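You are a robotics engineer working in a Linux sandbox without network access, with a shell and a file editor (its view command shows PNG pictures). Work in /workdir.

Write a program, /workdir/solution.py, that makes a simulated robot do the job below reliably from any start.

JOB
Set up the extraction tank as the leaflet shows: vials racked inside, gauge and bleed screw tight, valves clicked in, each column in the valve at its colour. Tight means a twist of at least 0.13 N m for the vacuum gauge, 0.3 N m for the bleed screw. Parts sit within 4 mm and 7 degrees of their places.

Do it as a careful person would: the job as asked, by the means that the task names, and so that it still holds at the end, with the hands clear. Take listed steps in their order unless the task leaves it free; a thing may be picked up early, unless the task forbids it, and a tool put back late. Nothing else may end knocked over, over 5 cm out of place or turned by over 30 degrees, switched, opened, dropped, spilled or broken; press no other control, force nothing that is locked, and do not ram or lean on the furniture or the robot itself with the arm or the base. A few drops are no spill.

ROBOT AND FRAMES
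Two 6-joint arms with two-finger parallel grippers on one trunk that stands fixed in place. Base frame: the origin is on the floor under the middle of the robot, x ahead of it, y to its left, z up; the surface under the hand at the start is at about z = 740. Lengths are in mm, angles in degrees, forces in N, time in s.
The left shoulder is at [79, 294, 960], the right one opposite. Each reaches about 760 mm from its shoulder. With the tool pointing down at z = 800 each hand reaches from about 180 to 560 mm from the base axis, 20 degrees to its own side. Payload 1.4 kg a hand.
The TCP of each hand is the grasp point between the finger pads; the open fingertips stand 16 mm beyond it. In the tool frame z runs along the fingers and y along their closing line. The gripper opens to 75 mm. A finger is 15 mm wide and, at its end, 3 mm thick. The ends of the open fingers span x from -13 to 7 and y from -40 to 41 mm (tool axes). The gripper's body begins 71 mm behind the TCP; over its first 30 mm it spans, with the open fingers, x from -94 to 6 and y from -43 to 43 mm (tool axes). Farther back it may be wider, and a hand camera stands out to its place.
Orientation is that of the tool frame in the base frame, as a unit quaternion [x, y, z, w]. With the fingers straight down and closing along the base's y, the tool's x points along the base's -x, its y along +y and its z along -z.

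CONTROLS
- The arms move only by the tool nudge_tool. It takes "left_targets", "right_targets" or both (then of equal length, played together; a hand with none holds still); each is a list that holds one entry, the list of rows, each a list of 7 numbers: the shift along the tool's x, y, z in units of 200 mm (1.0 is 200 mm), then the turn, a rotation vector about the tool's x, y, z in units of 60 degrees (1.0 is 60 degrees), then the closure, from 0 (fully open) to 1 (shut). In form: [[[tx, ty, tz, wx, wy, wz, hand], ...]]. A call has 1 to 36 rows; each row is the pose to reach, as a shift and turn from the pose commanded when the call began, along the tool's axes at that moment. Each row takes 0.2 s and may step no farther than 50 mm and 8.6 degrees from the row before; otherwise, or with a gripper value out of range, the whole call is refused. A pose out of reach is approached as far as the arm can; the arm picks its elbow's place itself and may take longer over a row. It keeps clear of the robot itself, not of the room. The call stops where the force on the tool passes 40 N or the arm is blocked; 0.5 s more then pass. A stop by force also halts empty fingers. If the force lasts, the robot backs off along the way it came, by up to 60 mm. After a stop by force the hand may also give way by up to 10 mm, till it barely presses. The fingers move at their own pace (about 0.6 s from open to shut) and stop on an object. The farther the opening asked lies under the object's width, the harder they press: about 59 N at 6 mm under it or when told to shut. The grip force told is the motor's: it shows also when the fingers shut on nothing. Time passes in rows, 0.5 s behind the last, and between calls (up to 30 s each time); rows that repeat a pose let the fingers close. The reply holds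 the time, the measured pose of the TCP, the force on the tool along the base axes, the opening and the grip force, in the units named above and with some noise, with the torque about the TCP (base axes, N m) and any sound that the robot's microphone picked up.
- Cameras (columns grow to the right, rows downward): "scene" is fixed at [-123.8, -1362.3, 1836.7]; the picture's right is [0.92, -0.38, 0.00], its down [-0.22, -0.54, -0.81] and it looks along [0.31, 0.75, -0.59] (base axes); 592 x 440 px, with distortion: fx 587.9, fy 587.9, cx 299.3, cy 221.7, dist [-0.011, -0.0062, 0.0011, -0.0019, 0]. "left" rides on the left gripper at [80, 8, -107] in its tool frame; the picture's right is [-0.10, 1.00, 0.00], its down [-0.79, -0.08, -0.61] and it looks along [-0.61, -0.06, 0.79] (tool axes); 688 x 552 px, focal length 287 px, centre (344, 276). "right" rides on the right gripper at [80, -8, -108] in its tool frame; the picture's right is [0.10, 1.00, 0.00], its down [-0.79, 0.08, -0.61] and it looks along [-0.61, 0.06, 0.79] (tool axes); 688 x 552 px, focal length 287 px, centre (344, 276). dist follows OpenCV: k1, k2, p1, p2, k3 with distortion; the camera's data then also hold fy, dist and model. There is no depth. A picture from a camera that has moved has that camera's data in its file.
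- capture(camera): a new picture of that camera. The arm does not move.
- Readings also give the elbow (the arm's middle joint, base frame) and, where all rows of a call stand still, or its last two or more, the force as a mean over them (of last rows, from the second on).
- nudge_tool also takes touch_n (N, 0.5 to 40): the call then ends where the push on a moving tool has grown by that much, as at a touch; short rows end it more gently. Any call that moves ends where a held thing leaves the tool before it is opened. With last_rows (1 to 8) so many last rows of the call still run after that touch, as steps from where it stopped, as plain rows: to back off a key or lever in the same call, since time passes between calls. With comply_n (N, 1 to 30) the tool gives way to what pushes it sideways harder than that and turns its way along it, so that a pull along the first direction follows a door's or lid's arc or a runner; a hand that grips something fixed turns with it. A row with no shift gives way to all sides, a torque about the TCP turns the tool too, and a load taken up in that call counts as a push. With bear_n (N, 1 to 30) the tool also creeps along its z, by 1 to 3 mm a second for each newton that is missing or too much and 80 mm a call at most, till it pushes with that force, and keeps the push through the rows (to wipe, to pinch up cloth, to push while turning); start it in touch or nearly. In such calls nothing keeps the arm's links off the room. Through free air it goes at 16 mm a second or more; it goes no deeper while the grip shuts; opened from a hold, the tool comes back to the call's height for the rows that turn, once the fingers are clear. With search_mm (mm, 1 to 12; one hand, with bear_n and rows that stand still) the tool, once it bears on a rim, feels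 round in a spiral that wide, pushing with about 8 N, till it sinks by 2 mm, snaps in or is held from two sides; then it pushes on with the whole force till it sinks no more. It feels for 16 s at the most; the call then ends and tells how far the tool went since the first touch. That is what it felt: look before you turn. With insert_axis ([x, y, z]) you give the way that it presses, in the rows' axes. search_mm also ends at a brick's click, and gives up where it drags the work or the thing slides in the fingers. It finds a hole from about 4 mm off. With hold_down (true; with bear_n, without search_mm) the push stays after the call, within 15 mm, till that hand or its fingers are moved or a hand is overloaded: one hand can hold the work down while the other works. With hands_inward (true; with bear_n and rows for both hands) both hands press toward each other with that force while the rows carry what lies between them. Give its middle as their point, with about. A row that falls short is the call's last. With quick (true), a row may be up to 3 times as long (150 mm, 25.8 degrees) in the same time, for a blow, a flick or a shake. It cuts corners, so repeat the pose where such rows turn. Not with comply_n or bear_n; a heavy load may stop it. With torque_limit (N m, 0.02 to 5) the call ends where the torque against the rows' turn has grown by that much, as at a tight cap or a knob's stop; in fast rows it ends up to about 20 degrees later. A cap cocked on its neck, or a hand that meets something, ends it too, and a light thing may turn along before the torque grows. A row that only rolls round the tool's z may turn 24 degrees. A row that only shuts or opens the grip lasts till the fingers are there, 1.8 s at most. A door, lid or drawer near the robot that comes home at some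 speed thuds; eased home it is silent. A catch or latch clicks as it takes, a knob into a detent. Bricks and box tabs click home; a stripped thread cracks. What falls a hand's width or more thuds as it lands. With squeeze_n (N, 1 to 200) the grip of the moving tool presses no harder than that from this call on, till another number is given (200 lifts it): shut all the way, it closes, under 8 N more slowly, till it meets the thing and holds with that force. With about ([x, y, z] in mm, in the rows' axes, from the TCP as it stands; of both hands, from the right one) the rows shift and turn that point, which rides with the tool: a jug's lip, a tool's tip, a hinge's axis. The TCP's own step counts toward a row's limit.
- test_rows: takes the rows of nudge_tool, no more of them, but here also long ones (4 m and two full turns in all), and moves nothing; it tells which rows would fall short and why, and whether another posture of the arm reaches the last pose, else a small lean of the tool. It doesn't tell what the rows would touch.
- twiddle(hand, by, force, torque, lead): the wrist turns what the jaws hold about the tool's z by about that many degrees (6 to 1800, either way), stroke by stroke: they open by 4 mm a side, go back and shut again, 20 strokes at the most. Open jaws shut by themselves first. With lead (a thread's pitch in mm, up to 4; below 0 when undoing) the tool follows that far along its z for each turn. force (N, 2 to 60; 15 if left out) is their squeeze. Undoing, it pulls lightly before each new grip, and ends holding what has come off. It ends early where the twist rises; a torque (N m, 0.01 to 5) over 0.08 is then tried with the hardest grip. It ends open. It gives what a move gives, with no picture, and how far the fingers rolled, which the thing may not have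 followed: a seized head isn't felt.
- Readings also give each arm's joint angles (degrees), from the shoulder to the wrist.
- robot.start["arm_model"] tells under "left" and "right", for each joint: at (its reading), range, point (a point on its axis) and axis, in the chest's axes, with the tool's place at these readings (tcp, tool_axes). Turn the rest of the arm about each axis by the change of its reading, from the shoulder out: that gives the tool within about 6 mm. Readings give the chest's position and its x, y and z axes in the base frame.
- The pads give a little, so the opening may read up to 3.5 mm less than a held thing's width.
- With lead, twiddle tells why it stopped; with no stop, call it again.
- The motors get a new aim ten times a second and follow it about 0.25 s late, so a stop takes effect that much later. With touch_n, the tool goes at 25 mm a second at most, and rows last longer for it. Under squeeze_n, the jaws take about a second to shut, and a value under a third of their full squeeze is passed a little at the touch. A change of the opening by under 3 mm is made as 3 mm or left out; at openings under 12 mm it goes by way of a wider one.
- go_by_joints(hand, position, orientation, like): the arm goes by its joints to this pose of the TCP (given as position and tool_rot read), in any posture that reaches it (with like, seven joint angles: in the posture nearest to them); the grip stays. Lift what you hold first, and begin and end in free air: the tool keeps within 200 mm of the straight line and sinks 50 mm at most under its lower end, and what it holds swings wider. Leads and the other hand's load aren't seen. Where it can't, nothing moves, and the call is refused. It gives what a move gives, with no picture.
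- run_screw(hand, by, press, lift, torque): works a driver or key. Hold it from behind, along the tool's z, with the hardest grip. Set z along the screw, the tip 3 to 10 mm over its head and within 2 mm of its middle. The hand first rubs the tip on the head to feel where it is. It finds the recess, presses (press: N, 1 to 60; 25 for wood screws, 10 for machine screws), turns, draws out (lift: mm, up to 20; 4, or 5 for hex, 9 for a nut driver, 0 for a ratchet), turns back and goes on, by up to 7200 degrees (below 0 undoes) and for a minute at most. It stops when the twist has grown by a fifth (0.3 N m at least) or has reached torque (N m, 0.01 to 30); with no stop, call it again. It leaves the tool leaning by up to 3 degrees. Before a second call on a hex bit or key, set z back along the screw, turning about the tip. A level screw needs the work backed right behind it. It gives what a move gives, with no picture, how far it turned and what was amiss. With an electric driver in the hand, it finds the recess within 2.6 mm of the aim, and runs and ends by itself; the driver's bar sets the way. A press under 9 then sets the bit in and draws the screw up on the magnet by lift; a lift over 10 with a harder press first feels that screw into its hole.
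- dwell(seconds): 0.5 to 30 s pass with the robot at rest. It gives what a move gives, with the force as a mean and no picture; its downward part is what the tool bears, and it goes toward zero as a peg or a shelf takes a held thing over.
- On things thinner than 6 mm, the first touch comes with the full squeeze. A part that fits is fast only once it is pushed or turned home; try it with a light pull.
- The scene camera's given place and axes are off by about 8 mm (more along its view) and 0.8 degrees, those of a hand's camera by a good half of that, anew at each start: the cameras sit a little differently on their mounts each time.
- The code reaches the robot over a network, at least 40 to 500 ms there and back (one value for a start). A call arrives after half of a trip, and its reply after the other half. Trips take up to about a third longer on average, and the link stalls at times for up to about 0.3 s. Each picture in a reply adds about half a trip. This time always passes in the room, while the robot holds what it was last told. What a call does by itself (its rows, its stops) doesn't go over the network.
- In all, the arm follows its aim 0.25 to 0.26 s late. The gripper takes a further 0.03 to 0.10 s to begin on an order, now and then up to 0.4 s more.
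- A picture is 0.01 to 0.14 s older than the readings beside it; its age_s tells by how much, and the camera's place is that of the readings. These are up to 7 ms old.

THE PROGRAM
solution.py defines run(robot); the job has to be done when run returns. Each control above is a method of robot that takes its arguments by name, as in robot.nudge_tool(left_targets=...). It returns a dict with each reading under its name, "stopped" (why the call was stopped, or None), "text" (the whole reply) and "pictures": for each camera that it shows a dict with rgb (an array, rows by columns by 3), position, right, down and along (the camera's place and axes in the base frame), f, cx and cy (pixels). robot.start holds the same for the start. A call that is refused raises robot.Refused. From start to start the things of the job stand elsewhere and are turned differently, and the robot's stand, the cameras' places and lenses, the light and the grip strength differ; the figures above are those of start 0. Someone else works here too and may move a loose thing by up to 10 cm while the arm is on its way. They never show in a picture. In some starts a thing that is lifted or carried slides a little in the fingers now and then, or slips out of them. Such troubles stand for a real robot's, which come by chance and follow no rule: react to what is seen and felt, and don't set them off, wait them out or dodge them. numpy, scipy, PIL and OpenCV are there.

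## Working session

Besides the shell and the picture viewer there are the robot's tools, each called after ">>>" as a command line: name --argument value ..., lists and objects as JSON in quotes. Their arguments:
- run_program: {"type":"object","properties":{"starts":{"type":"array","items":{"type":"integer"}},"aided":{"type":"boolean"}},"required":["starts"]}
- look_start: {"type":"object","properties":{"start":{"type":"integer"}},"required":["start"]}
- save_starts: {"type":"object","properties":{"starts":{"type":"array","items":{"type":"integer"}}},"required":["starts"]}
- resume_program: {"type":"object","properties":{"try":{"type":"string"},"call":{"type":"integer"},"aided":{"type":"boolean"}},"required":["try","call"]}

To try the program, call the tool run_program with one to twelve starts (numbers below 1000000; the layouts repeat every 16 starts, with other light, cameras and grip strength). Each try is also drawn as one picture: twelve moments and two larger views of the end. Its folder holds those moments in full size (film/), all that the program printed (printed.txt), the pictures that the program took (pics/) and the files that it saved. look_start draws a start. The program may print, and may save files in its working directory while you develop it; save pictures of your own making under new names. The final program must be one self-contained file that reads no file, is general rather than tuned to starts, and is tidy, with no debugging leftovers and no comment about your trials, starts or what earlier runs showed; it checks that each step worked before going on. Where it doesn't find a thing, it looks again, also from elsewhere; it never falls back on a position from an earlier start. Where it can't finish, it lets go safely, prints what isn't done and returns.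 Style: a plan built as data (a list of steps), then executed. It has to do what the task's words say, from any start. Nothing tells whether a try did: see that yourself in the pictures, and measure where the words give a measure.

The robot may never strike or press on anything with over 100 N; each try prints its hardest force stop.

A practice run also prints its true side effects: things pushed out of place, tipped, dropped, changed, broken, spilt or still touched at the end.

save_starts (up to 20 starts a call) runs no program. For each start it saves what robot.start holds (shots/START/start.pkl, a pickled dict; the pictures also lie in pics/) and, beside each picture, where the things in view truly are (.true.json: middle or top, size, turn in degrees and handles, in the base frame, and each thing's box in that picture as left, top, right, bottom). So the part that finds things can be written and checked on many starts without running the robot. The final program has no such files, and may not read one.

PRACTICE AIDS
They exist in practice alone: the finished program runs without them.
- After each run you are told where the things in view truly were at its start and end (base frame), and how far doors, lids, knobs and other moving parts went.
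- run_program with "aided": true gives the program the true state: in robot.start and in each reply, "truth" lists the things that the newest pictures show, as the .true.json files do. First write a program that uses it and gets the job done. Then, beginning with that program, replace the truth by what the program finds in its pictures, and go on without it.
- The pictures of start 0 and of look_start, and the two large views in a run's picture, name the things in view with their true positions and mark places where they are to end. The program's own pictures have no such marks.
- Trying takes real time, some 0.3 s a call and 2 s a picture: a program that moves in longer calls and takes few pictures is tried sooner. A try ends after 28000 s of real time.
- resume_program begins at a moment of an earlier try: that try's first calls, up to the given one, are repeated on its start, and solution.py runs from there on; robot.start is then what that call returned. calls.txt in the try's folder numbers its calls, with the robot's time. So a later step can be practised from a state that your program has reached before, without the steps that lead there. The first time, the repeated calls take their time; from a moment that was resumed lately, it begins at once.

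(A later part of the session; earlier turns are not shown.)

```bash
cd /workdir; cat src/d_search.py
```

```text
# ---------------------------------------------------------------- finding things

def marks(tone, weight, x=(0,), y=(0,), z=(0,), beside=(0,)):
    """Points of a thing that show a tone (or, with a weight below zero, don't); beside is across the line of sight."""
    points = np.array([[a, b, c, d] for a in x for b in y for c in z for d in beside], float)
    return tone, weight, points


def both(*values):
    return [sign * value for value in values for sign in (-1, 1)]


def block_marks(tone, x, y, z):
    return [marks(tone, 1, both(x - 6, 0.62 * x, x / 5), both(y - 6), [z]),
            marks(tone, -0.6, both(x - 15, x / 3), both(y + 12), [z / 2]), marks(tone, -0.4, both(x + 12), both(6), [z / 2])]


MARKS = {
    "lid": [marks(colour, 0.2, [x - 5, x + 5], both(28), [12]) for x, colour in zip(SLOTS, COLOURS)],
    "rack": block_marks("teal", 121, 30, 3) + [marks("teal", 0.5, both(85, 51, 17), both(8), [52])],
    "tank": [marks("black", 0.6, both(135, 90, 30), both(45), [7]), marks("black", 0.4, both(126, 80, 30), both(35), [92]),
             marks("floor", 0.4, both(110, 60, 20), both(15), [13]), marks("black", -0.6, both(110, 60, 20), both(15), [13])],
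    "strip": block_marks("slate", 118, 16, 14) + [marks("black", 0.3, STORES, z=[14])],
    "tray": block_marks("slate", 118, 19, 24) + [marks("brown", 0.3, STORES, z=[30])],
    "vial": [marks("brown", 1, z=[30, 45, 58], beside=both(3)), marks("brown", -0.7, z=[30, 45, 58], beside=both(12)),
             marks("brown", -0.2, z=[82])],
    "gauge": [marks("white", 1, both(8), both(8), [33]), marks("brass", 0.5, z=[3], beside=both(4)),
              marks("black", 0.4, z=[20], beside=both(19)), marks("white", -0.7, z=[33], beside=both(23)),
              marks("black", -0.2, z=[20], beside=both(27))],
    "screw": [marks("brass", 1, z=[18, 26], beside=both(7)), marks("brass", -0.7, z=[18, 26], beside=both(18)),
              marks("brass", -0.4, z=[-18, 50])],
    "valve": [marks("black", 1, z=[15, 22, 28], beside=both(2.5)), marks("black", -0.8, z=[15, 22, 28], beside=both(11)),
              marks("black", -0.25, z=[42]), marks("black", -0.25, z=[3]), marks("white", 0.15, z=[4])],
    **{colour: [marks(colour, 1, z=[29, 38, 47], beside=both(3)), marks(colour, -0.6, z=[29, 47], beside=both(12)),
                marks(colour, -0.4, z=[12, 66]), marks("white", 0.3, z=[16, 62, 68])] for colour in COLOURS},
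}
TILTS = {"vial": [0, 0, 90], "valve": [90, 90, 0, 180], "gauge": [0, 0, 0, 54, 90, 180], "screw": [0, 0, 0, 74, 90, 180],
         **{colour: [0, 0, 90, 90, 55, 180] for colour in COLOURS}}
TELLTALES = {"lid": 5, "gauge": 2}                # how many of a thing's first marks a search may start from
HOLDERS = {"strip": (5, 14), "tray": (5, 24)}     # the heights of a hole's floor and of its mouth
HOLDER_OF = {"vial": "tray", "valve": "strip", **dict.fromkeys(COLOURS, "strip")}
SLOPPY = {"black": 0.14, "white": 0.05, "floor": 0.02}
# The height that a thing is most nearly mirrored about, and the gain of support and the amount of edges that show it reversed.
ENDS = {"valve": (21, 0.17, 30), "screw": (13, 0.1, 40), **dict.fromkeys(COLOURS, (38.75, 0.035, 85))}


def is_reversible(kind, T):
    """Whether a thing with a frame might just as well be the other way round."""
    return kind == "screw" or kind in ENDS and abs(T[2, 2]) < 0.6


def end_for_end(kind):
    return frame([0, 0, 2 * ENDS[kind][0]], np.diag([1.0, -1.0, -1.0]))


def likeness(image, tone, gloss=0.0, ceiling=np.inf):
    """From 0 to 1: how much each pixel looks like a tone, in light or shade."""
    own = np.log(np.minimum(np.array(TONES[tone]) + gloss, ceiling) + 0.06).astype(np.float32)
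    logs = np.log(image + np.float32(0.06)) - own
    light = logs.mean(-1)
    hue = ((logs - light[..., None]) ** 2).sum(-1) / (0.012 + 0.4 * norm(own - own.mean()) + SLOPPY.get(tone, 0)) ** 2
    darker, lighter = {"black": (1.5, 0.22), "white": (0.17, 1.0), "slate": (0.5, 0.25), "floor": (0.2, 0.3)}.get(tone, (0.7, 0.4))
    return np.exp(-0.5 * (hue + (light / np.where(light < 0, darker, lighter)) ** 2))


class Relief:
    """How high over the bench something can rest at each place: on top of some things, or else at a given level."""

    def __init__(self, things, level=0.0):
        self.heights = np.full((100, 200), level)
        for thing in things:
            cloud = apply(thing.pose(), thing.shape.cloud)
            np.maximum.at(self.heights, self.cells(cloud[:, :2]), cloud[:, 2] - BENCH)
        raised = self.heights[self.heights > 3]
        self.levels = raised if len(raised) else [level]

    def cells(self, places):
        return tuple(np.clip(places / 10 + [0, 100], 0, [99, 199]).astype(int).T)

    def __call__(self, places):
        return self.heights[self.cells(places)]


def enlarged(coarse):
    return cv2.resize(coarse, None, fx=COARSE, fy=COARSE, interpolation=cv2.INTER_NEAREST)


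class Search:
    """Looks for things in several pictures by scoring a great many poses."""

    def __init__(self, belief, views, relief=None):
        self.belief, self.views, self.relief = belief, views, relief
        self.eyes = [view.eye() for view in views]
        self.random = np.random.default_rng(0)
        self.maps = {}
        self.covers = [belief.rendering(view) for view in views]

    def map(self, k, tone):
        """Likeness to a tone; not a number where a known thing accounts for that tone."""
        if (k, tone) not in self.maps:
            depth, colour, _ = self.covers[k]
            known = cv2.dilate((np.isfinite(depth) & (likeness(colour, tone) > 0.3)).astype(np.uint8), np.ones((2, 2)))
            view, glosses = self.views[k], (0, 0.22) if tone in COLOURS else (0,)
            like = np.max([likeness(view.image, tone, gloss, view.ceiling) for gloss in glosses], 0).astype(np.float16)
            like[enlarged(known) > 0] = np.nan
            self.maps[k, tone] = like
        return self.maps[k, tone]

    def holes(self, kind):
        """Where a thing of a kind could stand in a holder."""
        holders = [thing for thing in self.belief.known() if thing.kind == HOLDER_OF.get(kind)]
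        return [apply(holder.pose(), [x, 0, 0])[:2] for holder in holders for x in STORES]

    def frames(self, kind, poses):
        """Places, axes and hidden heights for rows of x and y of the middle, heading and tilt."""
        shape, levels = SHAPES[kind], np.zeros((len(poses), 2))
        if self.relief is not None:
            ahead = shape.half[0] * np.c_[np.cos(np.radians(poses[:, 2])), np.sin(np.radians(poses[:, 2]))] * (shape.radius > 60)
            levels[:, 0] = np.max([self.relief(poses[:, :2] + share * ahead) for share in (-0.8, -0.4, 0, 0.4, 0.8)], 0)
        for hole in self.holes(kind):
            levels[(np.linalg.norm(poses[:, :2] - hole, axis=1) < 5) & (poses[:, 3] == 0)] = HOLDERS[HOLDER_OF[kind]]
        R = Rotation.from_euler("ZY", poses[:, 2:], degrees=True).as_matrix()
        lowest = (R[:, 2] @ shape.extremes.T).min(1)
        return np.c_[poses[:, :2] - (R @ shape.centre)[:, :2], BENCH + levels[:, 0] - lowest], R, levels[:, 1]

    def score(self, kind, poses):
        places, R, _ = self.frames(kind, poses)
        total, count = np.zeros(len(poses)), np.zeros(len(poses))
        local = np.vstack([points for _, _, points in MARKS[kind]])
        centres = (places[:, None] + local[:, :3] @ R.transpose(0, 2, 1)).astype(np.float32)
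        for k, (view, eye) in enumerate(zip(self.views, self.eyes)):
            beside = unit(np.cross(R[:, :, 2], places - eye[:3, 3])).astype(np.float32)
            pixels, ahead = view.project(eye.astype(np.float32), centres + local[:, 3:].astype(np.float32) * beside[:, None])
            u, v = np.clip(pixels + 0.5, 0, view.size - 1).astype(int).transpose(2, 0, 1)
            shown = view.inside(pixels) & (ahead[..., 2] > 40) & (self.covers[k][0][v // COARSE, u // COARSE] > ahead[..., 2] - 6)
            first, worth, seen = 0, 0, 0
            for tone, weight, points in MARKS[kind]:
                part = slice(first, first + len(points))
                first = part.stop
                like = self.map(k, tone)[v[:, part], u[:, part]].astype(np.float32)
                valid = shown[:, part] & ~np.isnan(like)
                worth = worth + weight * np.where(valid, like - 0.25 * (weight > 0), 0).mean(1)
                seen = seen + (weight > 0) * weight * valid.mean(1)
            total += np.maximum(worth, -0.1)
            count += seen
        return total / (count + 0.8)

    def seeds(self, kind, count, zone):
        """Random poses that each bring one of the thing's marks onto a pixel of its tone."""
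        poses = []
        for k, (view, eye) in enumerate(zip(self.views, self.eyes)):
            tone, _, points = MARKS[kind][k % TELLTALES.get(kind, 1)]
            v, u = np.nonzero((self.map(k, tone) > 0.45) & (enlarged(self.covers[k][0]) > 130))
            if len(u):
                pick = self.random.integers(len(u), size=4 * count // len(self.views))
                rays = view.rays(eye, np.c_[u[pick], v[pick]])
                tries = np.c_[np.zeros((len(pick), 2)), self.random.uniform(-180, 180, len(pick)),
                              self.random.choice(TILTS.get(kind, [0]), len(pick))]
                tries[::2, 2] = 90 * np.round(tries[::2, 2] / 90) + wrap(tries[::2, 2], 90) / 4
                places, R, _ = self.frames(kind, tries)
                mark = places + np.einsum("nij,nj->ni", R, points[self.random.integers(len(points), size=len(pick)), :3])
                if self.relief is not None:
                    mark[:, 2] += self.random.choice(self.relief.levels, len(pick)) - self.relief(tries[:, :2])
                reach = (mark[:, 2] - eye[2, 3]) / np.minimum(rays[:, 2], -1e-3)
                tries[:, :2] = eye[:2, 3] + reach[:, None] * rays[:, :2] - mark[:, :2]
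                poses.append(tries[zone(tries[:, :2]) & (reach < 650)])
        poses = np.vstack(poses + [np.zeros((0, 4))])
        crowd = np.unique(poses[:, :2] // 12, axis=0, return_inverse=True, return_counts=True)
        return poses[np.argsort(self.random.random(len(poses)) * crowd[2][crowd[1].ravel()] ** 0.7)[:count]]

    def varied(self, kind, poses, mm):
        """Poses near the given ones; when the scatter is wide, some small things get another way to rest."""
        shape, count = SHAPES[kind], len(poses)
        poses, noise = poses.copy(), self.random.normal(size=(count, 5)) * mm
        if mm > 3 and shape.radius < 60:
            poses[::2, 2:] = np.c_[self.random.uniform(-180, 180, count), self.random.choice(TILTS.get(kind, [0]), count)][::2]
        along = np.radians(poses[:, 2])
        poses[:, :2] += noise[:, :2] + 2 * (shape.radius > 60) * noise[:, 4:] * np.c_[np.cos(along), np.sin(along)]
        poses[:, 2] += noise[:, 2] * 60 / shape.radius
        poses[:, 3] += noise[:, 3] * 30 / shape.radius * (poses[:, 3] % 180 > 0)
        return poses

    def hunches(self, kind, best):
        """Poses worth a try even if they score poorly: a holder one hole along from its best ones, a small thing in a hole."""
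        if kind in HOLDERS:
            return [pose + np.r_[shift * spin(pose[2])[:2, 0], 0, 0] for pose in best[:4] for shift in both(STORES[3])]
        return [np.r_[hole, 0, 0] for hole in self.holes(kind)]

    def candidates(self, kind, wanted, zone):
        """The best poses at places apart from each other."""
        shape = SHAPES[kind]
        poses = self.seeds(kind, 3000 + 250 * wanted, zone)
        if not len(poses):
            return []
        scores = self.score(kind, poses)
        for mm in (6, 5, 4, 3, 2, 1.4, 1):
            order = np.argsort(-scores)
            poses, scores = poses[order], scores[order]
            free, groups = np.ones(len(poses), bool), []
            while free.any() and len(groups) < (3 if mm > 4 else 1) * wanted:
                offsets = poses[:, :2] - poses[free.argmax(), :2]
                if shape.radius > 60:
                    offsets = offsets @ spin(poses[free.argmax(), 2])[:2, :2] * [0.12, 0.6]
                near = free & (np.linalg.norm(offsets, axis=1) < 13 + 0.2 * shape.radius * (shape.radius < 60))
                near &= (poses[:, 3] == 0) == (poses[free.argmax(), 3] == 0)
                groups.append(np.resize(np.flatnonzero(near)[:6], 60 if mm > 4 else 150))
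                free &= ~near
            tries = self.varied(kind, poses[np.concatenate(groups)], mm)
            poses, scores = np.vstack([poses, tries]), np.r_[scores, self.score(kind, tries)]
        poses = poses[[group[0] for group in groups]]
        poses = np.vstack([poses, [pose for pose in self.hunches(kind, poses) if zone(pose[None, :2])[0]] or poses[:0]])
        return [(score, frame(place, R), hidden)
                for k, (score, place, R, hidden) in enumerate(zip(self.score(kind, poses), *self.frames(kind, poses)))
                if score > (0.03 if k < len(groups) else -0.05)]

    def verify(self, kind, T, hidden):
        """Fits the edges in the nearest pictures; gives the thing and the share of its edges that are there."""
        thing = Thing(kind, None)
        thing.local, thing.sunk_to = T, BENCH + hidden + 1
        lengthwise = np.r_[T[:3, 0] * 8 * (kind in HOLDERS), 0, 0, 0]
        doubt, fits = resting_doubt(thing, 3) + np.outer(lengthwise, lengthwise), []
        middle = apply(T, thing.shape.centre)
        for k in np.argsort([norm(eye[:3, 3] - middle) for eye in self.eyes]):
            view = self.views[k]
            self.belief.advance(view.readings)
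            fit = Fit(view, thing, thing.local, doubt + self.belief.slack(view.hand, middle), self.belief.scene())
            if fit.amount > 5:
                fits.append(fit)
                if fit.support > 0.5:
                    gain = doubt @ np.linalg.inv(doubt + self.belief.slack(view.hand, middle) + 1e-9 * np.eye(6))
                    thing.local = twisted(thing.local, gain @ fit.moved, apply(thing.local, thing.shape.centre))
                    doubt = doubt - gain @ (doubt - np.linalg.inv(np.linalg.inv(fit.doubt) + fit.weight) @ gain.T)
                    doubt = (doubt + doubt.T) / 2
            if len(fits) == 4:
                break
        return thing, sum(fit.amount * fit.support for fit in fits) / (sum(fit.amount for fit in fits) + 6)

    def starts(self, kind, T, thorough):
        """Frames to fit a candidate from: either way round if that is in doubt, and a lying valve at any heading."""
        starts = [T, T @ end_for_end(kind)] if is_reversible(kind, T) else [T]
        if thorough and kind == "valve" and len(starts) > 1:
            poses = np.array([[*apply(T, SHAPES[kind].centre)[:2], heading(T[:3, 2]) + angle, 90] for angle in range(0, 360, 30)])
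            starts += [frame(place, R) for place, R, _ in zip(*self.frames(kind, poses))]
        return starts

    def find(self, wanted, zone, thorough):
        """For counts of kinds, the best things that don't overlap; a thorough search tries more of them and asks for less."""
        rated = []
        for kind, count in wanted.items():
            for rank, (score, T, hidden) in enumerate(self.candidates(kind, 2 * count + (22 if thorough else 2), zone)):
                thing, support = max((self.verify(kind, start, hidden) for start in self.starts(kind, T, thorough and rank < 8)),
                                     key=lambda pair: pair[1])
                cloud = apply(thing.local, thing.shape.cloud)
                cloud = cloud[cloud[:, 2] > thing.sunk_to]
                room = np.min([np.full(len(cloud), -0.5)] + [other.shape.distance(apply(inverse(other.pose()), cloud))
                                                             for other in self.belief.known()], 0)
                support += 0.08 * (hidden > 0) - 0.05 * (0.25 < abs(thing.local[2, 2]) < 0.98)
                support -= 0.03 * max(-room.min() - 2, 0) + 2 * max(np.mean(room < -0.5) - 0.1, 0)
                if support > (0.46 - 0.08 * thing.big if thorough else 0.62 - 0.12 * thing.big):
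                    rated.append((support + (1.0 if thorough else 0.5) * score, thing))
        found = []
        for _, thing in sorted(rated, key=lambda pair: -pair[0]):
            apart = all(other.shape.distance(apply(inverse(other.pose()), thing.middle()[None]))[0] > 1
                        for other in found + self.belief.known() if other.kind not in ("tank", "rack"))
            if apart and sum(other.kind == thing.kind for other in found) < wanted[thing.kind]:
                found.append(thing)
        return found


def resting_doubt(thing, mm, share=1.0):
    """How unsure the pose is of a thing that lies, is perched or stands in a holder or on the bench; share scales all but its place."""
    lowest = apply(thing.pose(), thing.shape.extremes)[:, 2].min()
    if lowest > max(BENCH + 4, thing.sunk_to):
        return spread([mm, mm, 4 * share], [6 * share, 6 * share, 60 * mm / thing.shape.radius])
    if abs(thing.pose()[2, 2]) < 0.98:
        return spread([mm, mm, 1.5 * share], [5 * share, 5 * share, 60 * mm / thing.shape.radius])
    if thing.sunk_to > BENCH + 5:
        return spread([mm, mm, 0.5 * share], [1.5 * share, 1.5 * share, 1])
    return spread([mm, mm, 0.3 * share], [0.15 * share, 0.15 * share, 40 * mm / thing.shape.radius])
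```

```bash
cd /workdir; sed -n 1,290p src/h_hands.py
```

```text
# ---------------------------------------------------------------- picking and placing

FULL_SQUEEZE = 200
SQUEEZE = {"vial": 30, **dict.fromkeys(COLOURS, 30)}
PUSHES = (12, 18, 24, 30, 36)
# Where to try a seat, ahead of its middle and beside it, one try after the other.
PROBES = [(0, 0), (0, 0), (0, 0), (1, 0), (-1, 0), (0, 1), (0, -1)]
NUDGES = [(0, 0, 0), (1.5, 0, 0), (-1.5, 1.5, 0), (-1.5, -1.5, 0), (1.5, -1.5, 0)]      # to free a thing that binds in a hole
STEADY = 6.5                                      # a valve that rests no higher than this over its seat stands by itself

# torque is what to tighten to, with room to spare; drag is what shows that the thread has taken.
Thread = namedtuple("Thread", "torque squeeze drag")
THREADS = {"gauge": Thread(0.25, 30, 0.0), "screw": Thread(0.45, FULL_SQUEEZE, 0.11)}
LEAD = 1.5                                        # mm a turn


def downward(newtons):
    return np.array([0, 0, -newtons, 0, 0, 0.0])


def turned(T, centre, degrees):
    """A frame turned about the upright through a point."""
    return twisted(T, np.r_[0, 0, 0, np.radians(degrees) * UP], centre)


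def is_seated(thing, seat):
    return not thing.lost and thing.parent is seat.host and is_in(thing, seat)


class Hands:
    """Takes hold of things and puts them down, looking before and after."""

    def __init__(self, body, belief, arms, eyes):
        self.body, self.belief, self.arms, self.eyes = body, belief, arms, eyes

    def hover(self, hand, T, rise, opening=None):
        """Goes over a frame, drawn in toward the shoulder as far as the reach demands."""
        inward = unit((hand.chain.points[0] - T[:3, 3]) * [1, 1, 0])
        for back in range(0, 80, 4):
            q = hand.solve(shifted(T, rise * UP + back * inward))
            if q is not None:
                return self.arms.travel(hand, q, opening)
        raise Trouble("the %s hand can't reach that far" % hand.name)

    def confirm(self, hand, thing):
        """Looks whether a thing is where it is believed to be, and finds it if it isn't."""
        before = thing.middle()
        if self.eyes.look(hand, thing).get(thing, 1) > 0.45:
            return norm(thing.middle() - before) < 7
        back = hand.q
        self.eyes.relocate(thing, hand)
        if norm(thing.middle() - before) > 4:
            return False
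        self.arms.park(self.belief.other(hand))
        self.arms.travel(hand, back)
        return True

    def stance(self, hand, thing, grip, seat=None, near=None):
        """The best way to stand at a thing or at its seat; a little tighter than planned will do."""
        T, rise = (thing.pose(), lift_of(thing)) if seat is None else (seat_frame(seat), seat.depth + HOVER)
        room = Room(self.belief, hand, [thing], alone=True)
        for tight, higher in ((0, rise), (-3.5, rise - 8)):
            stance = Stances(room, thing, T, higher, seat is None, tight).best(grip, near)
            if stance.frame is not None:
                return stance
        raise Trouble("there is no room for the hand at the %s" % thing.name)

    def straddle(self, hand, thing, grip):
        """Brings the open fingers round a thing; gives their stance, or None if it has been moved."""
        self.arms.park(self.belief.other(hand))
        stance = self.stance(hand, thing, grip)
        over = apply(thing.pose(), thing.shape.extremes)[:, 2].max() + 30 - stance.frame[2, 3]
        self.hover(hand, stance.frame, over + 16, stance.opening)
        if not self.confirm(hand, thing):
            return None
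        stance = self.stance(hand, thing, grip, near=hand.q)
        if gap(hand.pose(), stance.frame)[1] > 20:
            self.hover(hand, stance.frame, over + 16)
        hand.drive.closure = 1 - stance.opening / FULL_OPENING
        above, side = shifted(stance.frame, (over - 6) * UP), stance.frame[:3, 1]
        slack = (stance.opening - grip.width) / 2
        for attempt in range(4):
            self.arms.follow(hand, self.arms.straight(hand, above))
            if abs((hand.pose() - above)[:3, 3] @ side) < 0.3 * slack + 0.3 * attempt and gap(hand.pose(), above)[0] < 6:
                break
            self.arms.rise(hand, 14)
        for attempt in range(5):
            self.arms.follow(hand, self.arms.straight(hand, stance.frame, 8), slop=6)
            stopped = self.body.stop
            error = (hand.pose() - stance.frame)[:3, 3]
            if (abs(error @ side) < 0.4 * slack + 1 + 0.5 * attempt and abs(error @ cross(UP, side)) < 2.2 + 0.6 * attempt
                    and -3.5 - 0.5 * attempt < error[2] < 2 + 0.5 * attempt):
                return stance
            self.arms.follow(hand, self.arms.straight(hand, above))
            if stopped or attempt and error[2] > 6:
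                break
        raise Trouble("the fingers don't get round the %s" % thing.name)

    def shut(self, hand, thing, grip, squeeze):
        self.arms.open(hand, 0, squeeze_n=squeeze)
        if self.body.stop:
            self.arms.open(hand, 0)
        return grip.width - 5 < hand.opening < grip.width + 5.5

    def grasp(self, hand, thing, grip):
        """Takes hold of a thing; gives the hand's stance, or None if the thing has been moved."""
        stance = self.straddle(hand, thing, grip)
        if stance is None:
            return None
        if not self.shut(hand, thing, grip, SQUEEZE.get(thing.kind, FULL_SQUEEZE)):
            self.let_go(hand, stance.opening, 50)
            self.eyes.relocate(thing, hand)
            raise Trouble("the fingers have missed the %s" % thing.name)
        # The pads centre the thing and turn it square to them, unless they have caught a long one by its edges.
        nominal = inverse(grip.frame)
        seen = min((inverse(hand.pose()) @ T for T in alike(thing, thing.pose())), key=lambda T: gap(T, nominal)[1])
        slide = (apply(seen, apply(grip.frame, PADS)) - PADS) * [1, 0, 1]
        askew = thing.big and hand.opening > grip.width + 0.6
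        local = twisted(nominal, np.r_[slide, turn_of(seen[:3, :3] @ nominal[:3, :3].T) * [askew, 1, askew]], np.array(PADS, float))
        hand.source = Seat(None, thing.pose(), 8)
        doubt = grip_doubt(0.8, 2) + (spread(1, 4) if askew else spread(0.2, 0.5))
        self.belief.put(thing, hand.pose() @ local, doubt, hand, apply(hand.pose(), PADS))
        hand.held, hand.gripped = thing, hand.opening
        return stance

    def let_go(self, hand, opening, rise):
        """Eases off, opens and lifts the hand."""
        self.arms.relax(hand)
        self.arms.open(hand, opening)
        self.arms.rise(hand, rise)

    def release(self, hand, seat, opening):
        thing, T = hand.held, seat_frame(seat)
        top = max(apply(place, thing.shape.extremes)[:, 2].max() for place in (T, thing.pose()))
        if seat.host is None:
            thing.sunk_to = 0.0
            T = shifted(T, (thing.middle() - apply(T, thing.shape.centre)) * [1, 1, 0])
            self.belief.put(thing, T, resting_doubt(thing, 2.5))
        else:
            thing.sunk_to = T[2, 3] + seat.depth
            above = max(offset_from(thing, seat)[1], 0) * (seat.depth < 15)       # in a deep hole it slides to the bottom
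            self.belief.put(thing, thing.pose() if thing.big else shifted(T, above * UP), seated_doubt(thing, 1.5), seat.host)
        hand.held = None
        self.let_go(hand, opening, top + 36 - hand.pose()[2, 3])

    def carry(self, hand, seat):
        """Brings what a hand holds over a seat; gives the thing's frame to be within it, and the opening to let go with."""
        thing = hand.held
        for _ in range(3):
            stance = self.stance(hand, thing, Grip(inverse(thing.local), hand.opening, 0), seat)
            final = inverse(seat_frame(seat)) @ stance.frame @ thing.local
            rim = -np.inf if seat.host is None else apply(seat.host.root().pose(), seat.host.root().shape.extremes)[:, 2].max()
            self.hover(hand, stance.frame, max(seat.depth, rim - seat_frame(seat)[2, 3] - 3) + HOVER)
            if seat.host is None or self.confirm(hand, seat.host):
                return final, stance.opening
        raise Trouble("the %s doesn't stay in its place" % seat.host.name)

    def aim_at(self, hand, seat, final, height):
        """The tool's frame at which what it holds is at a height over a seat."""
        return shifted(seat_frame(seat) @ final @ inverse(hand.held.local), height * UP)

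    def height(self, hand, seat):
        return offset_from(hand.held, seat)[1]

    def lower(self, hand, mm):
        """Goes straight down from where the hand is, till it lags; the soft joints give way to what it meets."""
        start = hand.pose()
        for down in np.linspace(0, mm, int(abs(mm) / 12.5) + 2)[1:]:
            self.arms.follow(hand, self.arms.straight(hand, shifted(start, -down * UP), 4), slop=0)
            self.arms.check_hold(hand)
            if (start - hand.pose())[2, 3] < down - 6:
                return

    def sink(self, hand, seat, final):
        """Guides a held thing down a deep seat, a little at a time, till it is near the bottom or held up.

        A long thing is kept to its place by sight; a round one finds its own way, since it binds if it is pushed sideways."""
        big, nudge = hand.held.big, (0, 0, 0)
        nudges = iter(() if big else NUDGES)
        while (height := self.height(hand, seat)) > 14:
            step = min(20 if big else 11, height - 7)
            goal = self.aim_at(hand, seat, final, height - step) if big else shifted(hand.pose(), nudge - step * UP)
            self.arms.follow(hand, self.arms.straight(hand, goal, 6), slop=0)
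            nudge = next(nudges, None) if self.height(hand, seat) > height - 0.35 * step else (0, 0, 0)
            if nudge is None:
                return
        self.lower(hand, self.height(hand, seat) + 3)

    def bear(self, hand, start, end):
        """Changes the force that a hand bears down with; says whether the arm has stood it."""
        ramp = np.r_[np.linspace(start, end, int(abs(end - start) / 4) + 2)[1:], end]
        return self.arms.follow(hand, [hand.q] * len(ramp), [downward(force) for force in ramp], slop=0)

    def press(self, hand, pushes, strain=0.93):
        """Bears down on a held thing, ever harder, till it is heard to snap in; then eases off."""
        snaps, last = self.body.snaps, 0.0
        for newtons in np.unique(np.minimum(pushes, strain * hand.chain.strength(hand.q))):
            last = newtons * self.bear(hand, last, newtons)
            if not last or self.body.snaps > snaps:
                break
        self.bear(hand, last, 0)
        self.arms.check_hold(hand)

    def peck(self, hand, seat, final):
        """Lines a held thing up just over a seat's mouth and lowers it with a light push."""
        for attempt in range(5):
            mouth = self.aim_at(hand, seat, final, seat.depth + 4)
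            high = shifted(mouth, 9 * UP)
            self.arms.follow(hand, self.arms.straight(hand, high) + self.arms.straight(hand, mouth, 4, high), slop=5)
            if offset_from(hand.held, seat)[0] < 0.7 + 0.2 * attempt + 0.8 * hand.held.big:
                break
        self.lower(hand, self.height(hand, seat) - max(seat.depth - 15, seat.slack - 7))
        if seat.depth > 15 and hand.held.big:
            self.eyes.look(hand)
        for _ in range(3):
            beside, above, _ = offset_from(hand.held, seat)
            if seat.depth > 15 and above < seat.depth - 8 and beside < 4 + 3 * hand.held.big:
                self.sink(hand, seat, final)
            above = self.height(hand, seat)
            if above > seat.slack - 3:
                self.press(hand, [5])
            if not 8 < self.height(hand, seat) < above - 4:
                break
        if seat.lock == "snap" and self.height(hand, seat) < seat.slack + 1:
            self.press(hand, PUSHES[:1])
            if self.height(hand, seat) > STEADY - 0.4:
                self.press(hand, [16], 1.35)

    def has_entered(self, hand, seat, snaps, attempt):
        """Whether a held thing is far enough in its seat, by feel and by sight; it is made fast there if the grip allows."""
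        thing, height = hand.held, self.height(hand, seat)
        enough = STEADY + 0.2 * max(attempt, 1) if seat.lock == "snap" else max(seat.slack - 1.5, seat.depth - 10)
        if self.body.snaps == snaps and (height < seat.slack + 2 if seat.depth < 15 else seat.slack < height < enough):
            self.eyes.look(hand)
        beside, above, lean = offset_from(thing, seat)
        entered = is_in(thing, seat) and seat.lock != "snap" or not thing.big and beside < 7 and -5 < above < enough and lean < 15
        if seat.lock == "thread":
            entered = thing.fast = self.catches(hand, seat) if THREADS[thing.kind].drag else entered
        elif seat.lock == "snap":
            if entered and self.body.snaps == snaps and tilt_of(hand.pose()) < 32:
                self.press(hand, PUSHES[1:])
            thing.fast = self.body.snaps > snaps
        return entered or thing.fast

    def withdraw(self, hand, host, lift):
        """Lifts a held thing out of a host, if it has one; says whether it is out. A host that comes along is set down again."""
        self.arms.rise(hand, lift)
        self.arms.check_hold(hand)
        if host is None or hand.held.big or not self.eyes.has_come_along(hand, host):
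            return True
        self.lower(hand, lift + 2)
        return False

    def insert(self, hand, seat):
        """Puts what a hand holds into a seat and keeps hold of it; gives the opening to let go with."""
        thing, snaps = hand.held, self.body.snaps
        final, opening = self.carry(hand, seat)
        if seat.host is None:
            self.arms.follow(hand, self.arms.straight(hand, self.aim_at(hand, seat, final, 6), 6))
            self.lower(hand, self.height(hand, seat) + 3)
            return opening
        for attempt, (ahead, beside) in enumerate(PROBES):
            if attempt in (2, 5) or attempt == 0 and seat.depth < 15 and not thing.big:
                self.eyes.side_look(hand, apply(seat_frame(seat), seat.depth * UP))
            side = hand.pose()[:3, 1] @ seat.host.pose()[:3, :3] * [1, 1, 0]
            probe = (2.5 if thing.big else 1.3) * (ahead * cross(side, UP) + beside * side)
            self.peck(hand, seat._replace(frame=shifted(seat.frame, probe)), final)
            if self.has_entered(hand, seat, snaps, attempt):
                return opening
            if not self.withdraw(hand, seat.host, seat.depth + HOVER - self.height(hand, seat)):
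                return opening
            if not self.confirm(hand, seat.host) or gap(hand.pose(), self.aim_at(hand, seat, final, 0))[1] > 15:
                final, opening = self.carry(hand, seat)
        raise Trouble("the %s doesn't go into the %s" % (thing.name, seat.host.name))

    def transfer(self, hand, thing, grip, seat):
        """Picks a thing up and puts it in a seat; says whether it is there."""
        lift, host = lift_of(thing), thing.parent if thing.goal and thing.parent is thing.goal.host else None
        stance = self.grasp(hand, thing, grip)
        if stance is None:
            return False
        thing.sunk_to = 0.0
        if self.withdraw(hand, host, lift + 8):
            self.eyes.look(hand)
            self.release(hand, seat, self.insert(hand, seat))
        else:
            self.release(hand, thing.goal, stance.opening)
        self.confirm(hand, thing)
        return is_seated(thing, seat)
```

```bash
cd /workdir; sed -n 290,570p src/h_hands.py
```

```text
        return is_seated(thing, seat)

    def upright_grip(self, thing, seat, merit):
        """The hand and the grip from above that suit some work on a seated thing best."""
        planner, options = Planner(self.belief, thing, -1.0), []
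        for (now, then), grip in product(zip(planner.source, planner.at(seat)), grips(thing.kind)):
            if tilt_of(grip.frame) < 46 and np.isfinite(then.best(grip).cost + now.best(grip).cost):
                cost = grip.cost + now.best(grip).cost + 3 * thing.failed.count((now.hand.name, id(grip)))
                options.append((cost - merit(now.hand, now.best(grip)), now.hand, grip))
        if not options:
            raise Trouble("no hand gets at the %s from above" % thing.name)
        return min(options, key=lambda option: option[0])[1:]

    def click(self, hand, thing, grip, seat):
        """Takes hold of a thing that rests in its seat and presses it home; says whether it was there to be taken."""
        snaps, stance = self.body.snaps, self.grasp(hand, thing, grip)
        if stance is None:
            return False
        closing, axis = hand.pose()[:3, 1], hand.source.frame[:3, 2]
        lean = cross(unit(axis - (axis @ closing) * closing), UP)
        if norm(lean) > np.radians(4.5):
            self.arms.follow(hand, self.arms.straight(hand, twisted(hand.pose(), np.r_[0, 0, 0, 0.8 * lean], thing.pose()[:3, 3]), 4), slop=0)
        self.press(hand, PUSHES + (42,) * (len(thing.failed) > 0))
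        self.release(hand, seat, stance.opening)
        thing.fast = self.body.snaps > snaps
        self.confirm(hand, thing)
        if not thing.fast:
            raise Trouble("the %s hasn't clicked in" % thing.name)
        return True

    def choose(self, thing, seat, keep_off, aside):
        """The hand, the grip and the seat of a thing's next transfer; small things that hem it in are moved first."""
        for _ in range(3):
            for tight in (0, -2.5):
                plan = Planner(self.belief, thing, tight).plan(seat, keep_off, aside)
                if plan:
                    return plan[1:]
            near = [other for other in self.belief.known() if not other.big and other is not thing and other.parent is None]
            for other in sorted(near, key=lambda other: norm(other.middle() - thing.middle()))[:3]:
                plan = Planner(self.belief, other).plan(None, lambda places: np.linalg.norm(places - thing.middle()[:2], axis=1) < 130, True)
                if plan and norm(other.middle() - thing.middle()) < thing.shape.radius + 90:
                    self.transfer(plan[1], other, *plan[2:])
                    break
            else:
                break
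        raise Trouble("no hand can bring the %s to its place" % thing.name)

    def move(self, thing, seat, keep_off=nowhere, aside=False):
        """Takes a thing one move nearer to a seat, or with aside to a stop; says whether that has gone as planned."""
        clicking = not aside and seat.lock == "snap" and is_seated(thing, seat)
        if clicking:
            hand, grip = self.upright_grip(thing, seat, lambda hand, stance: min(hand.chain.strength(hand.solve(stance.frame)), 42) / 4)
        else:
            hand, grip, seat = self.choose(thing, seat, keep_off, aside)
        try:
            return (self.click if clicking else self.transfer)(hand, thing, grip, seat)
        except Trouble as trouble:
            print("Trying again, since %s." % trouble)
            thing.failed.append((hand.name, id(grip)))
            self.recover()
            return False

    def bring(self, thing, seat):
        """Sees to it that a thing is in a seat."""
        thing.goal = seat
        for _ in range(10):
            self.eyes.review(thing)
            if thing.parent is seat.host and not thing.fast and not is_in(thing, seat):
                self.eyes.relocate(thing)
            if thing.fast or is_seated(thing, seat) and seat.lock != "snap":
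                return
            self.move(thing, seat)
        raise Trouble("the %s couldn't be brought to its place" % thing.name)

    def put_aside(self, thing, keep_off, seat):
        """Gets a thing out of a zone, to where it is handy for a seat; says whether that has worked."""
        try:
            for _ in range(3):
                self.eyes.review(thing)
                if not keep_off(thing.middle()[None, :2])[0] or self.move(thing, seat, keep_off, True):
                    return True
        except Trouble as trouble:
            print("Leaving the %s where it is, since %s." % (thing.name, trouble))
            self.recover()
        return False

    # ------------------------------------------------------------ after a mishap

    def recover(self):
        """Leaves both hands empty, with what they held put down safely."""
        for hand in self.belief.hands.values():
            if hand.held is not None:
                self.arms.relax(hand)
                try:
                    if hand.holds():
                        self.set_down(hand)
                except Trouble as trouble:
                    print("Letting go, since %s." % trouble)
            if hand.held is not None:
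                self.abandon(hand)

    def set_down(self, hand):
        """Puts what a hand holds in the handiest free place; a thing that is fast stays where it is."""
        thing, stop = hand.held, hand.source
        if thing.fast:
            return self.release(hand, thing.goal, hand.opening + 14)
        self.arms.rise(hand, 30)
        self.eyes.look(hand)
        if not thing.big:
            planner, grip = Planner(self.belief, thing), Grip(inverse(thing.local), hand.opening, 0)
            side, best = list(self.belief.hands.values()).index(hand), np.inf
            for extra, seat in planner.stops(nowhere, (90, 75, 105, 60, 120, 40, 20)):
                stances = planner.at(seat)[side]
                if extra + stances.bound(grip) < best and extra + stances.best(grip).cost < best:
                    best, stop = extra + stances.best(grip).cost, seat
        self.release(hand, stop, self.insert(hand, stop))
        self.confirm(hand, thing)

    def abandon(self, hand):
        """Lowers what a hand still holds onto whatever is under it and lets go; the thing has to be found anew."""
        thing, room = hand.held, Room(self.belief, hand, alone=True)
        if hand.holds():
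            self.arms.rise(hand, -next((mm for mm in range(0, 300, 3) if room.distance(
                apply(shifted(thing.pose(), -mm * UP), thing.shape.cloud)) < 0), 0))
        hand.held = None
        self.belief.lose(thing)
        self.let_go(hand, min(hand.gripped + 16, FULL_OPENING), 40)

    # ------------------------------------------------------------ screwing

    def sweep(self, hand, thing, T, opening):
        """The widest range of turns about an upright thing that a hand has from a frame, as its two ends in degrees."""
        room, ends = Room(self.belief, hand, [thing], alone=True), [0, 0]
        for k, step in enumerate((-5, 5)):
            while abs(ends[k]) < 220 and ends[1] - ends[0] < 300:
                S = turned(T, thing.middle(), ends[k] + step)
                q = hand.solve(S)
                if q is None or hand.leeway(q) < 5 or min(room.clearance(S, opening), room.arm_room(q, opening)) < 1:
                    break
                ends[k] += step
        return ends

    def swing(self, hand, T, centre, start, end, newtons=0.0, pace=7.0, **options):
        """Turns a hand from one angle to another about the upright through a point; says whether it got there."""
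        path = [hand.solve(turned(T, centre, angle)) for angle in np.linspace(start, end, int(abs(end - start) / pace) + 2)[1:]]
        if any(q is None for q in path):
            raise Trouble("the %s hand can't turn that far" % hand.name)
        return self.arms.follow(hand, path, [downward(newtons)] * len(path), slop=0 if newtons else 5, **options)

    def catches(self, hand, seat):
        """Whether the thread of a held thing has taken: a little turn then meets some drag."""
        thing, T, drags = hand.held, hand.pose(), []
        beside, above, _ = offset_from(thing, seat)
        if beside > 5 or above > seat.slack + 2:
            return False
        centre = thing.middle()
        angles = np.linspace(0, max(self.sweep(hand, thing, T, hand.opening)[0], -48), 5)
        for start, end in zip(angles, angles[1:]):
            self.swing(hand, T, centre, start, end, 5, 4)
            drags.append(hand.drive.torque[2])
        self.arms.check_hold(hand)
        return angles[-1] > -20 or np.mean(drags[1:]) > THREADS[thing.kind].drag

    def screw_down(self, thing, seat, torque):
        """Turns a thing stroke by stroke, till two strokes in a row have run up against a torque."""
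        def merit(hand, stance):
            low, high = self.sweep(hand, thing, *stance[1:])
            return min(high - low, 220) / 50 - 10 * (high - low < 40) - abs(tilt_of(stance.frame) - 15) / 10

        hand, grip = self.upright_grip(thing, seat, merit)
        stance = self.straddle(hand, thing, grip)
        if stance is None:
            raise Trouble("the %s doesn't stay in its place" % thing.name)
        centre, height = thing.middle(), np.clip(offset_from(thing, seat)[1], 0, seat.slack)
        low, high = self.sweep(hand, thing, shifted(stance.frame, -height * UP), stance.opening)
        angle = turns = stops = 0
        try:
            while stops < 2 and turns < seat.slack / LEAD + 2:
                T = shifted(stance.frame, -min(LEAD * turns + 1, height + 1) * UP)
                start = min(high, angle + 70) if stops else high
                self.swing(hand, T, centre, angle, start)
                if not self.shut(hand, thing, grip, THREADS[thing.kind].squeeze):
                    raise Trouble("the fingers have missed the %s" % thing.name)
                self.bear(hand, 0, 8)
                free = self.swing(hand, T, centre, start, low, 8, 3 if stops else 7, torque_limit=torque)
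                stops = 0 if free and hand.drive.torque[2] < torque else stops + 1
                halfway = (low + start) / 2
                angle = halfway + np.degrees(angle_about(UP, turned(T, centre, halfway)[:3, 1], hand.pose()[:3, 1]))
                turns += max(start - angle, 20) / 360
                self.arms.relax(hand)
                self.arms.open(hand, stance.opening)
        finally:
            self.let_go(hand, stance.opening, 45)
            thing.local = shifted(thing.local, -min(LEAD * turns, height) * UP)
            self.belief.loosen(thing, spread([0.3, 0.3, 3], 0.3), thing.middle())
        return hand

    def tighten(self, thing, seat):
        """Screws a thing tight, and looks whether it has come all the way down."""
        for share in (1, 1.2, 1.4):
            self.eyes.relocate(thing, self.screw_down(thing, seat, share * THREADS[thing.kind].torque))
            if thing.parent is not seat.host:
                break
            if offset_from(thing, seat)[1] < 2.2:
                return
        raise Trouble("the %s doesn't get tight" % thing.name)

    # ------------------------------------------------------------ the bench and the tank

    def feels_bench(self, hand, x, y):
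        """Whether the shut fingers meet the bench at a place."""
        self.arms.park(self.belief.other(hand))
        room = Room(self.belief, hand)
        for yaw in (0, -45, 45, -90, 90):
            T = tool([x, y, BENCH], yaw * hand.side, 5) @ frame([0, 0, -16])
            under, *over = [hand.solve(shifted(T, z * UP)) for z in (-15, 20, 70)]
            if all(q is not None and room.passage(q, 0) > 6 for q in over) and under is not None and hand.trunk_room(under, 20) > 22:
                self.arms.travel(hand, over[1], 0)
                self.arms.follow(hand, self.arms.straight(hand, shifted(T, 10 * UP)))
                done = self.arms.follow(hand, self.arms.straight(hand, shifted(T, -14 * UP), 4), slop=0)
                met = (done or bool(self.body.stop)) and abs(hand.pose()[2, 3] - T[2, 3]) < 6
                self.arms.rise(hand, 70)
                return met
        return False

    def wall_grip(self, hand, T, pitch):
        """The tool's frame that pinches the end wall on a hand's side, for a frame of the tank."""
        left = T[:3, 0] * np.sign(T[1, 0])
        return tool(T[:3, 3] + hand.side * 126.5 * left + 83 * UP, heading(left) - 90, pitch) @ frame([8, 0, -7])

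    def draw(self, tank, goal):
        """Slides the tank over the bench with both hands."""
        hands, pitches = list(self.belief.hands.values()), {}
        for hand in hands:
            for pitch in range(15, 70, 5):
                postures = [hand.solve(shifted(self.wall_grip(hand, T, pitch), z * UP)) for T in (tank.pose(), goal) for z in (0, 45)]
                if all(q is not None and hand.leeway(q) > 5 for q in postures):
                    pitches.setdefault(hand, pitch)
            if hand not in pitches:
                raise Trouble("the tank is out of reach")
        for hand in hands:
            self.arms.park(hand)
        for hand in hands:
            self.hover(hand, self.wall_grip(hand, tank.pose(), pitches[hand]), 45, 26)
            if not self.confirm(hand, tank):
                return
        for hand in hands:
            for z in (26, 0):
                self.arms.follow(hand, self.arms.straight(hand, shifted(self.wall_grip(hand, tank.pose(), pitches[hand]), z * UP), 8))
        for hand in hands:
            self.arms.open(hand, 0, squeeze_n=FULL_SQUEEZE)
        pull = 7.0
        for _ in range(4 * all(2 < hand.opening < 11 for hand in hands)):
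            start, before = tank.pose(), [hand.pose() for hand in hands]
            if norm((goal - start)[:2, 3]) < 5:
                break
            shares = np.linspace(0, 1, int(gap(start, goal)[0] / 5) + 3)[1:]
            paths = {hand.name: [hand.solve(blend(start, goal, s) @ inverse(start) @ T) for s in shares] for hand, T in zip(hands, before)}
            if any(q is None for path in paths.values() for q in path):
                break
            wrench = np.r_[pull * unit((goal - start)[:3, 3]), 0, 0, 0]
            self.body.follow(paths, {name: [wrench] * len(shares) for name in paths}, slop=0)
            self.arms.sync()
            (a, b), (c, d) = [apply(T, PADS) for T in before], [apply(hand.pose(), PADS) for hand in hands]
            moved = np.r_[(c + d - a - b) / 2 * [1, 1, 0], angle_about(UP, b - a, d - c) * UP]
            tank.local = twisted(tank.local, moved, (a + b) / 2)
            self.belief.loosen(tank, resting_doubt(tank, 2.5), tank.middle())
            pull += 1.5
        self.body.follow({hand.name: [hand.q] * 2 for hand in hands}, slop=0)
        for hand in hands:
            self.arms.open(hand, 26)
        for hand in hands:
            self.arms.rise(hand, 45)
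        for hand in hands:
            self.confirm(hand, tank)
```

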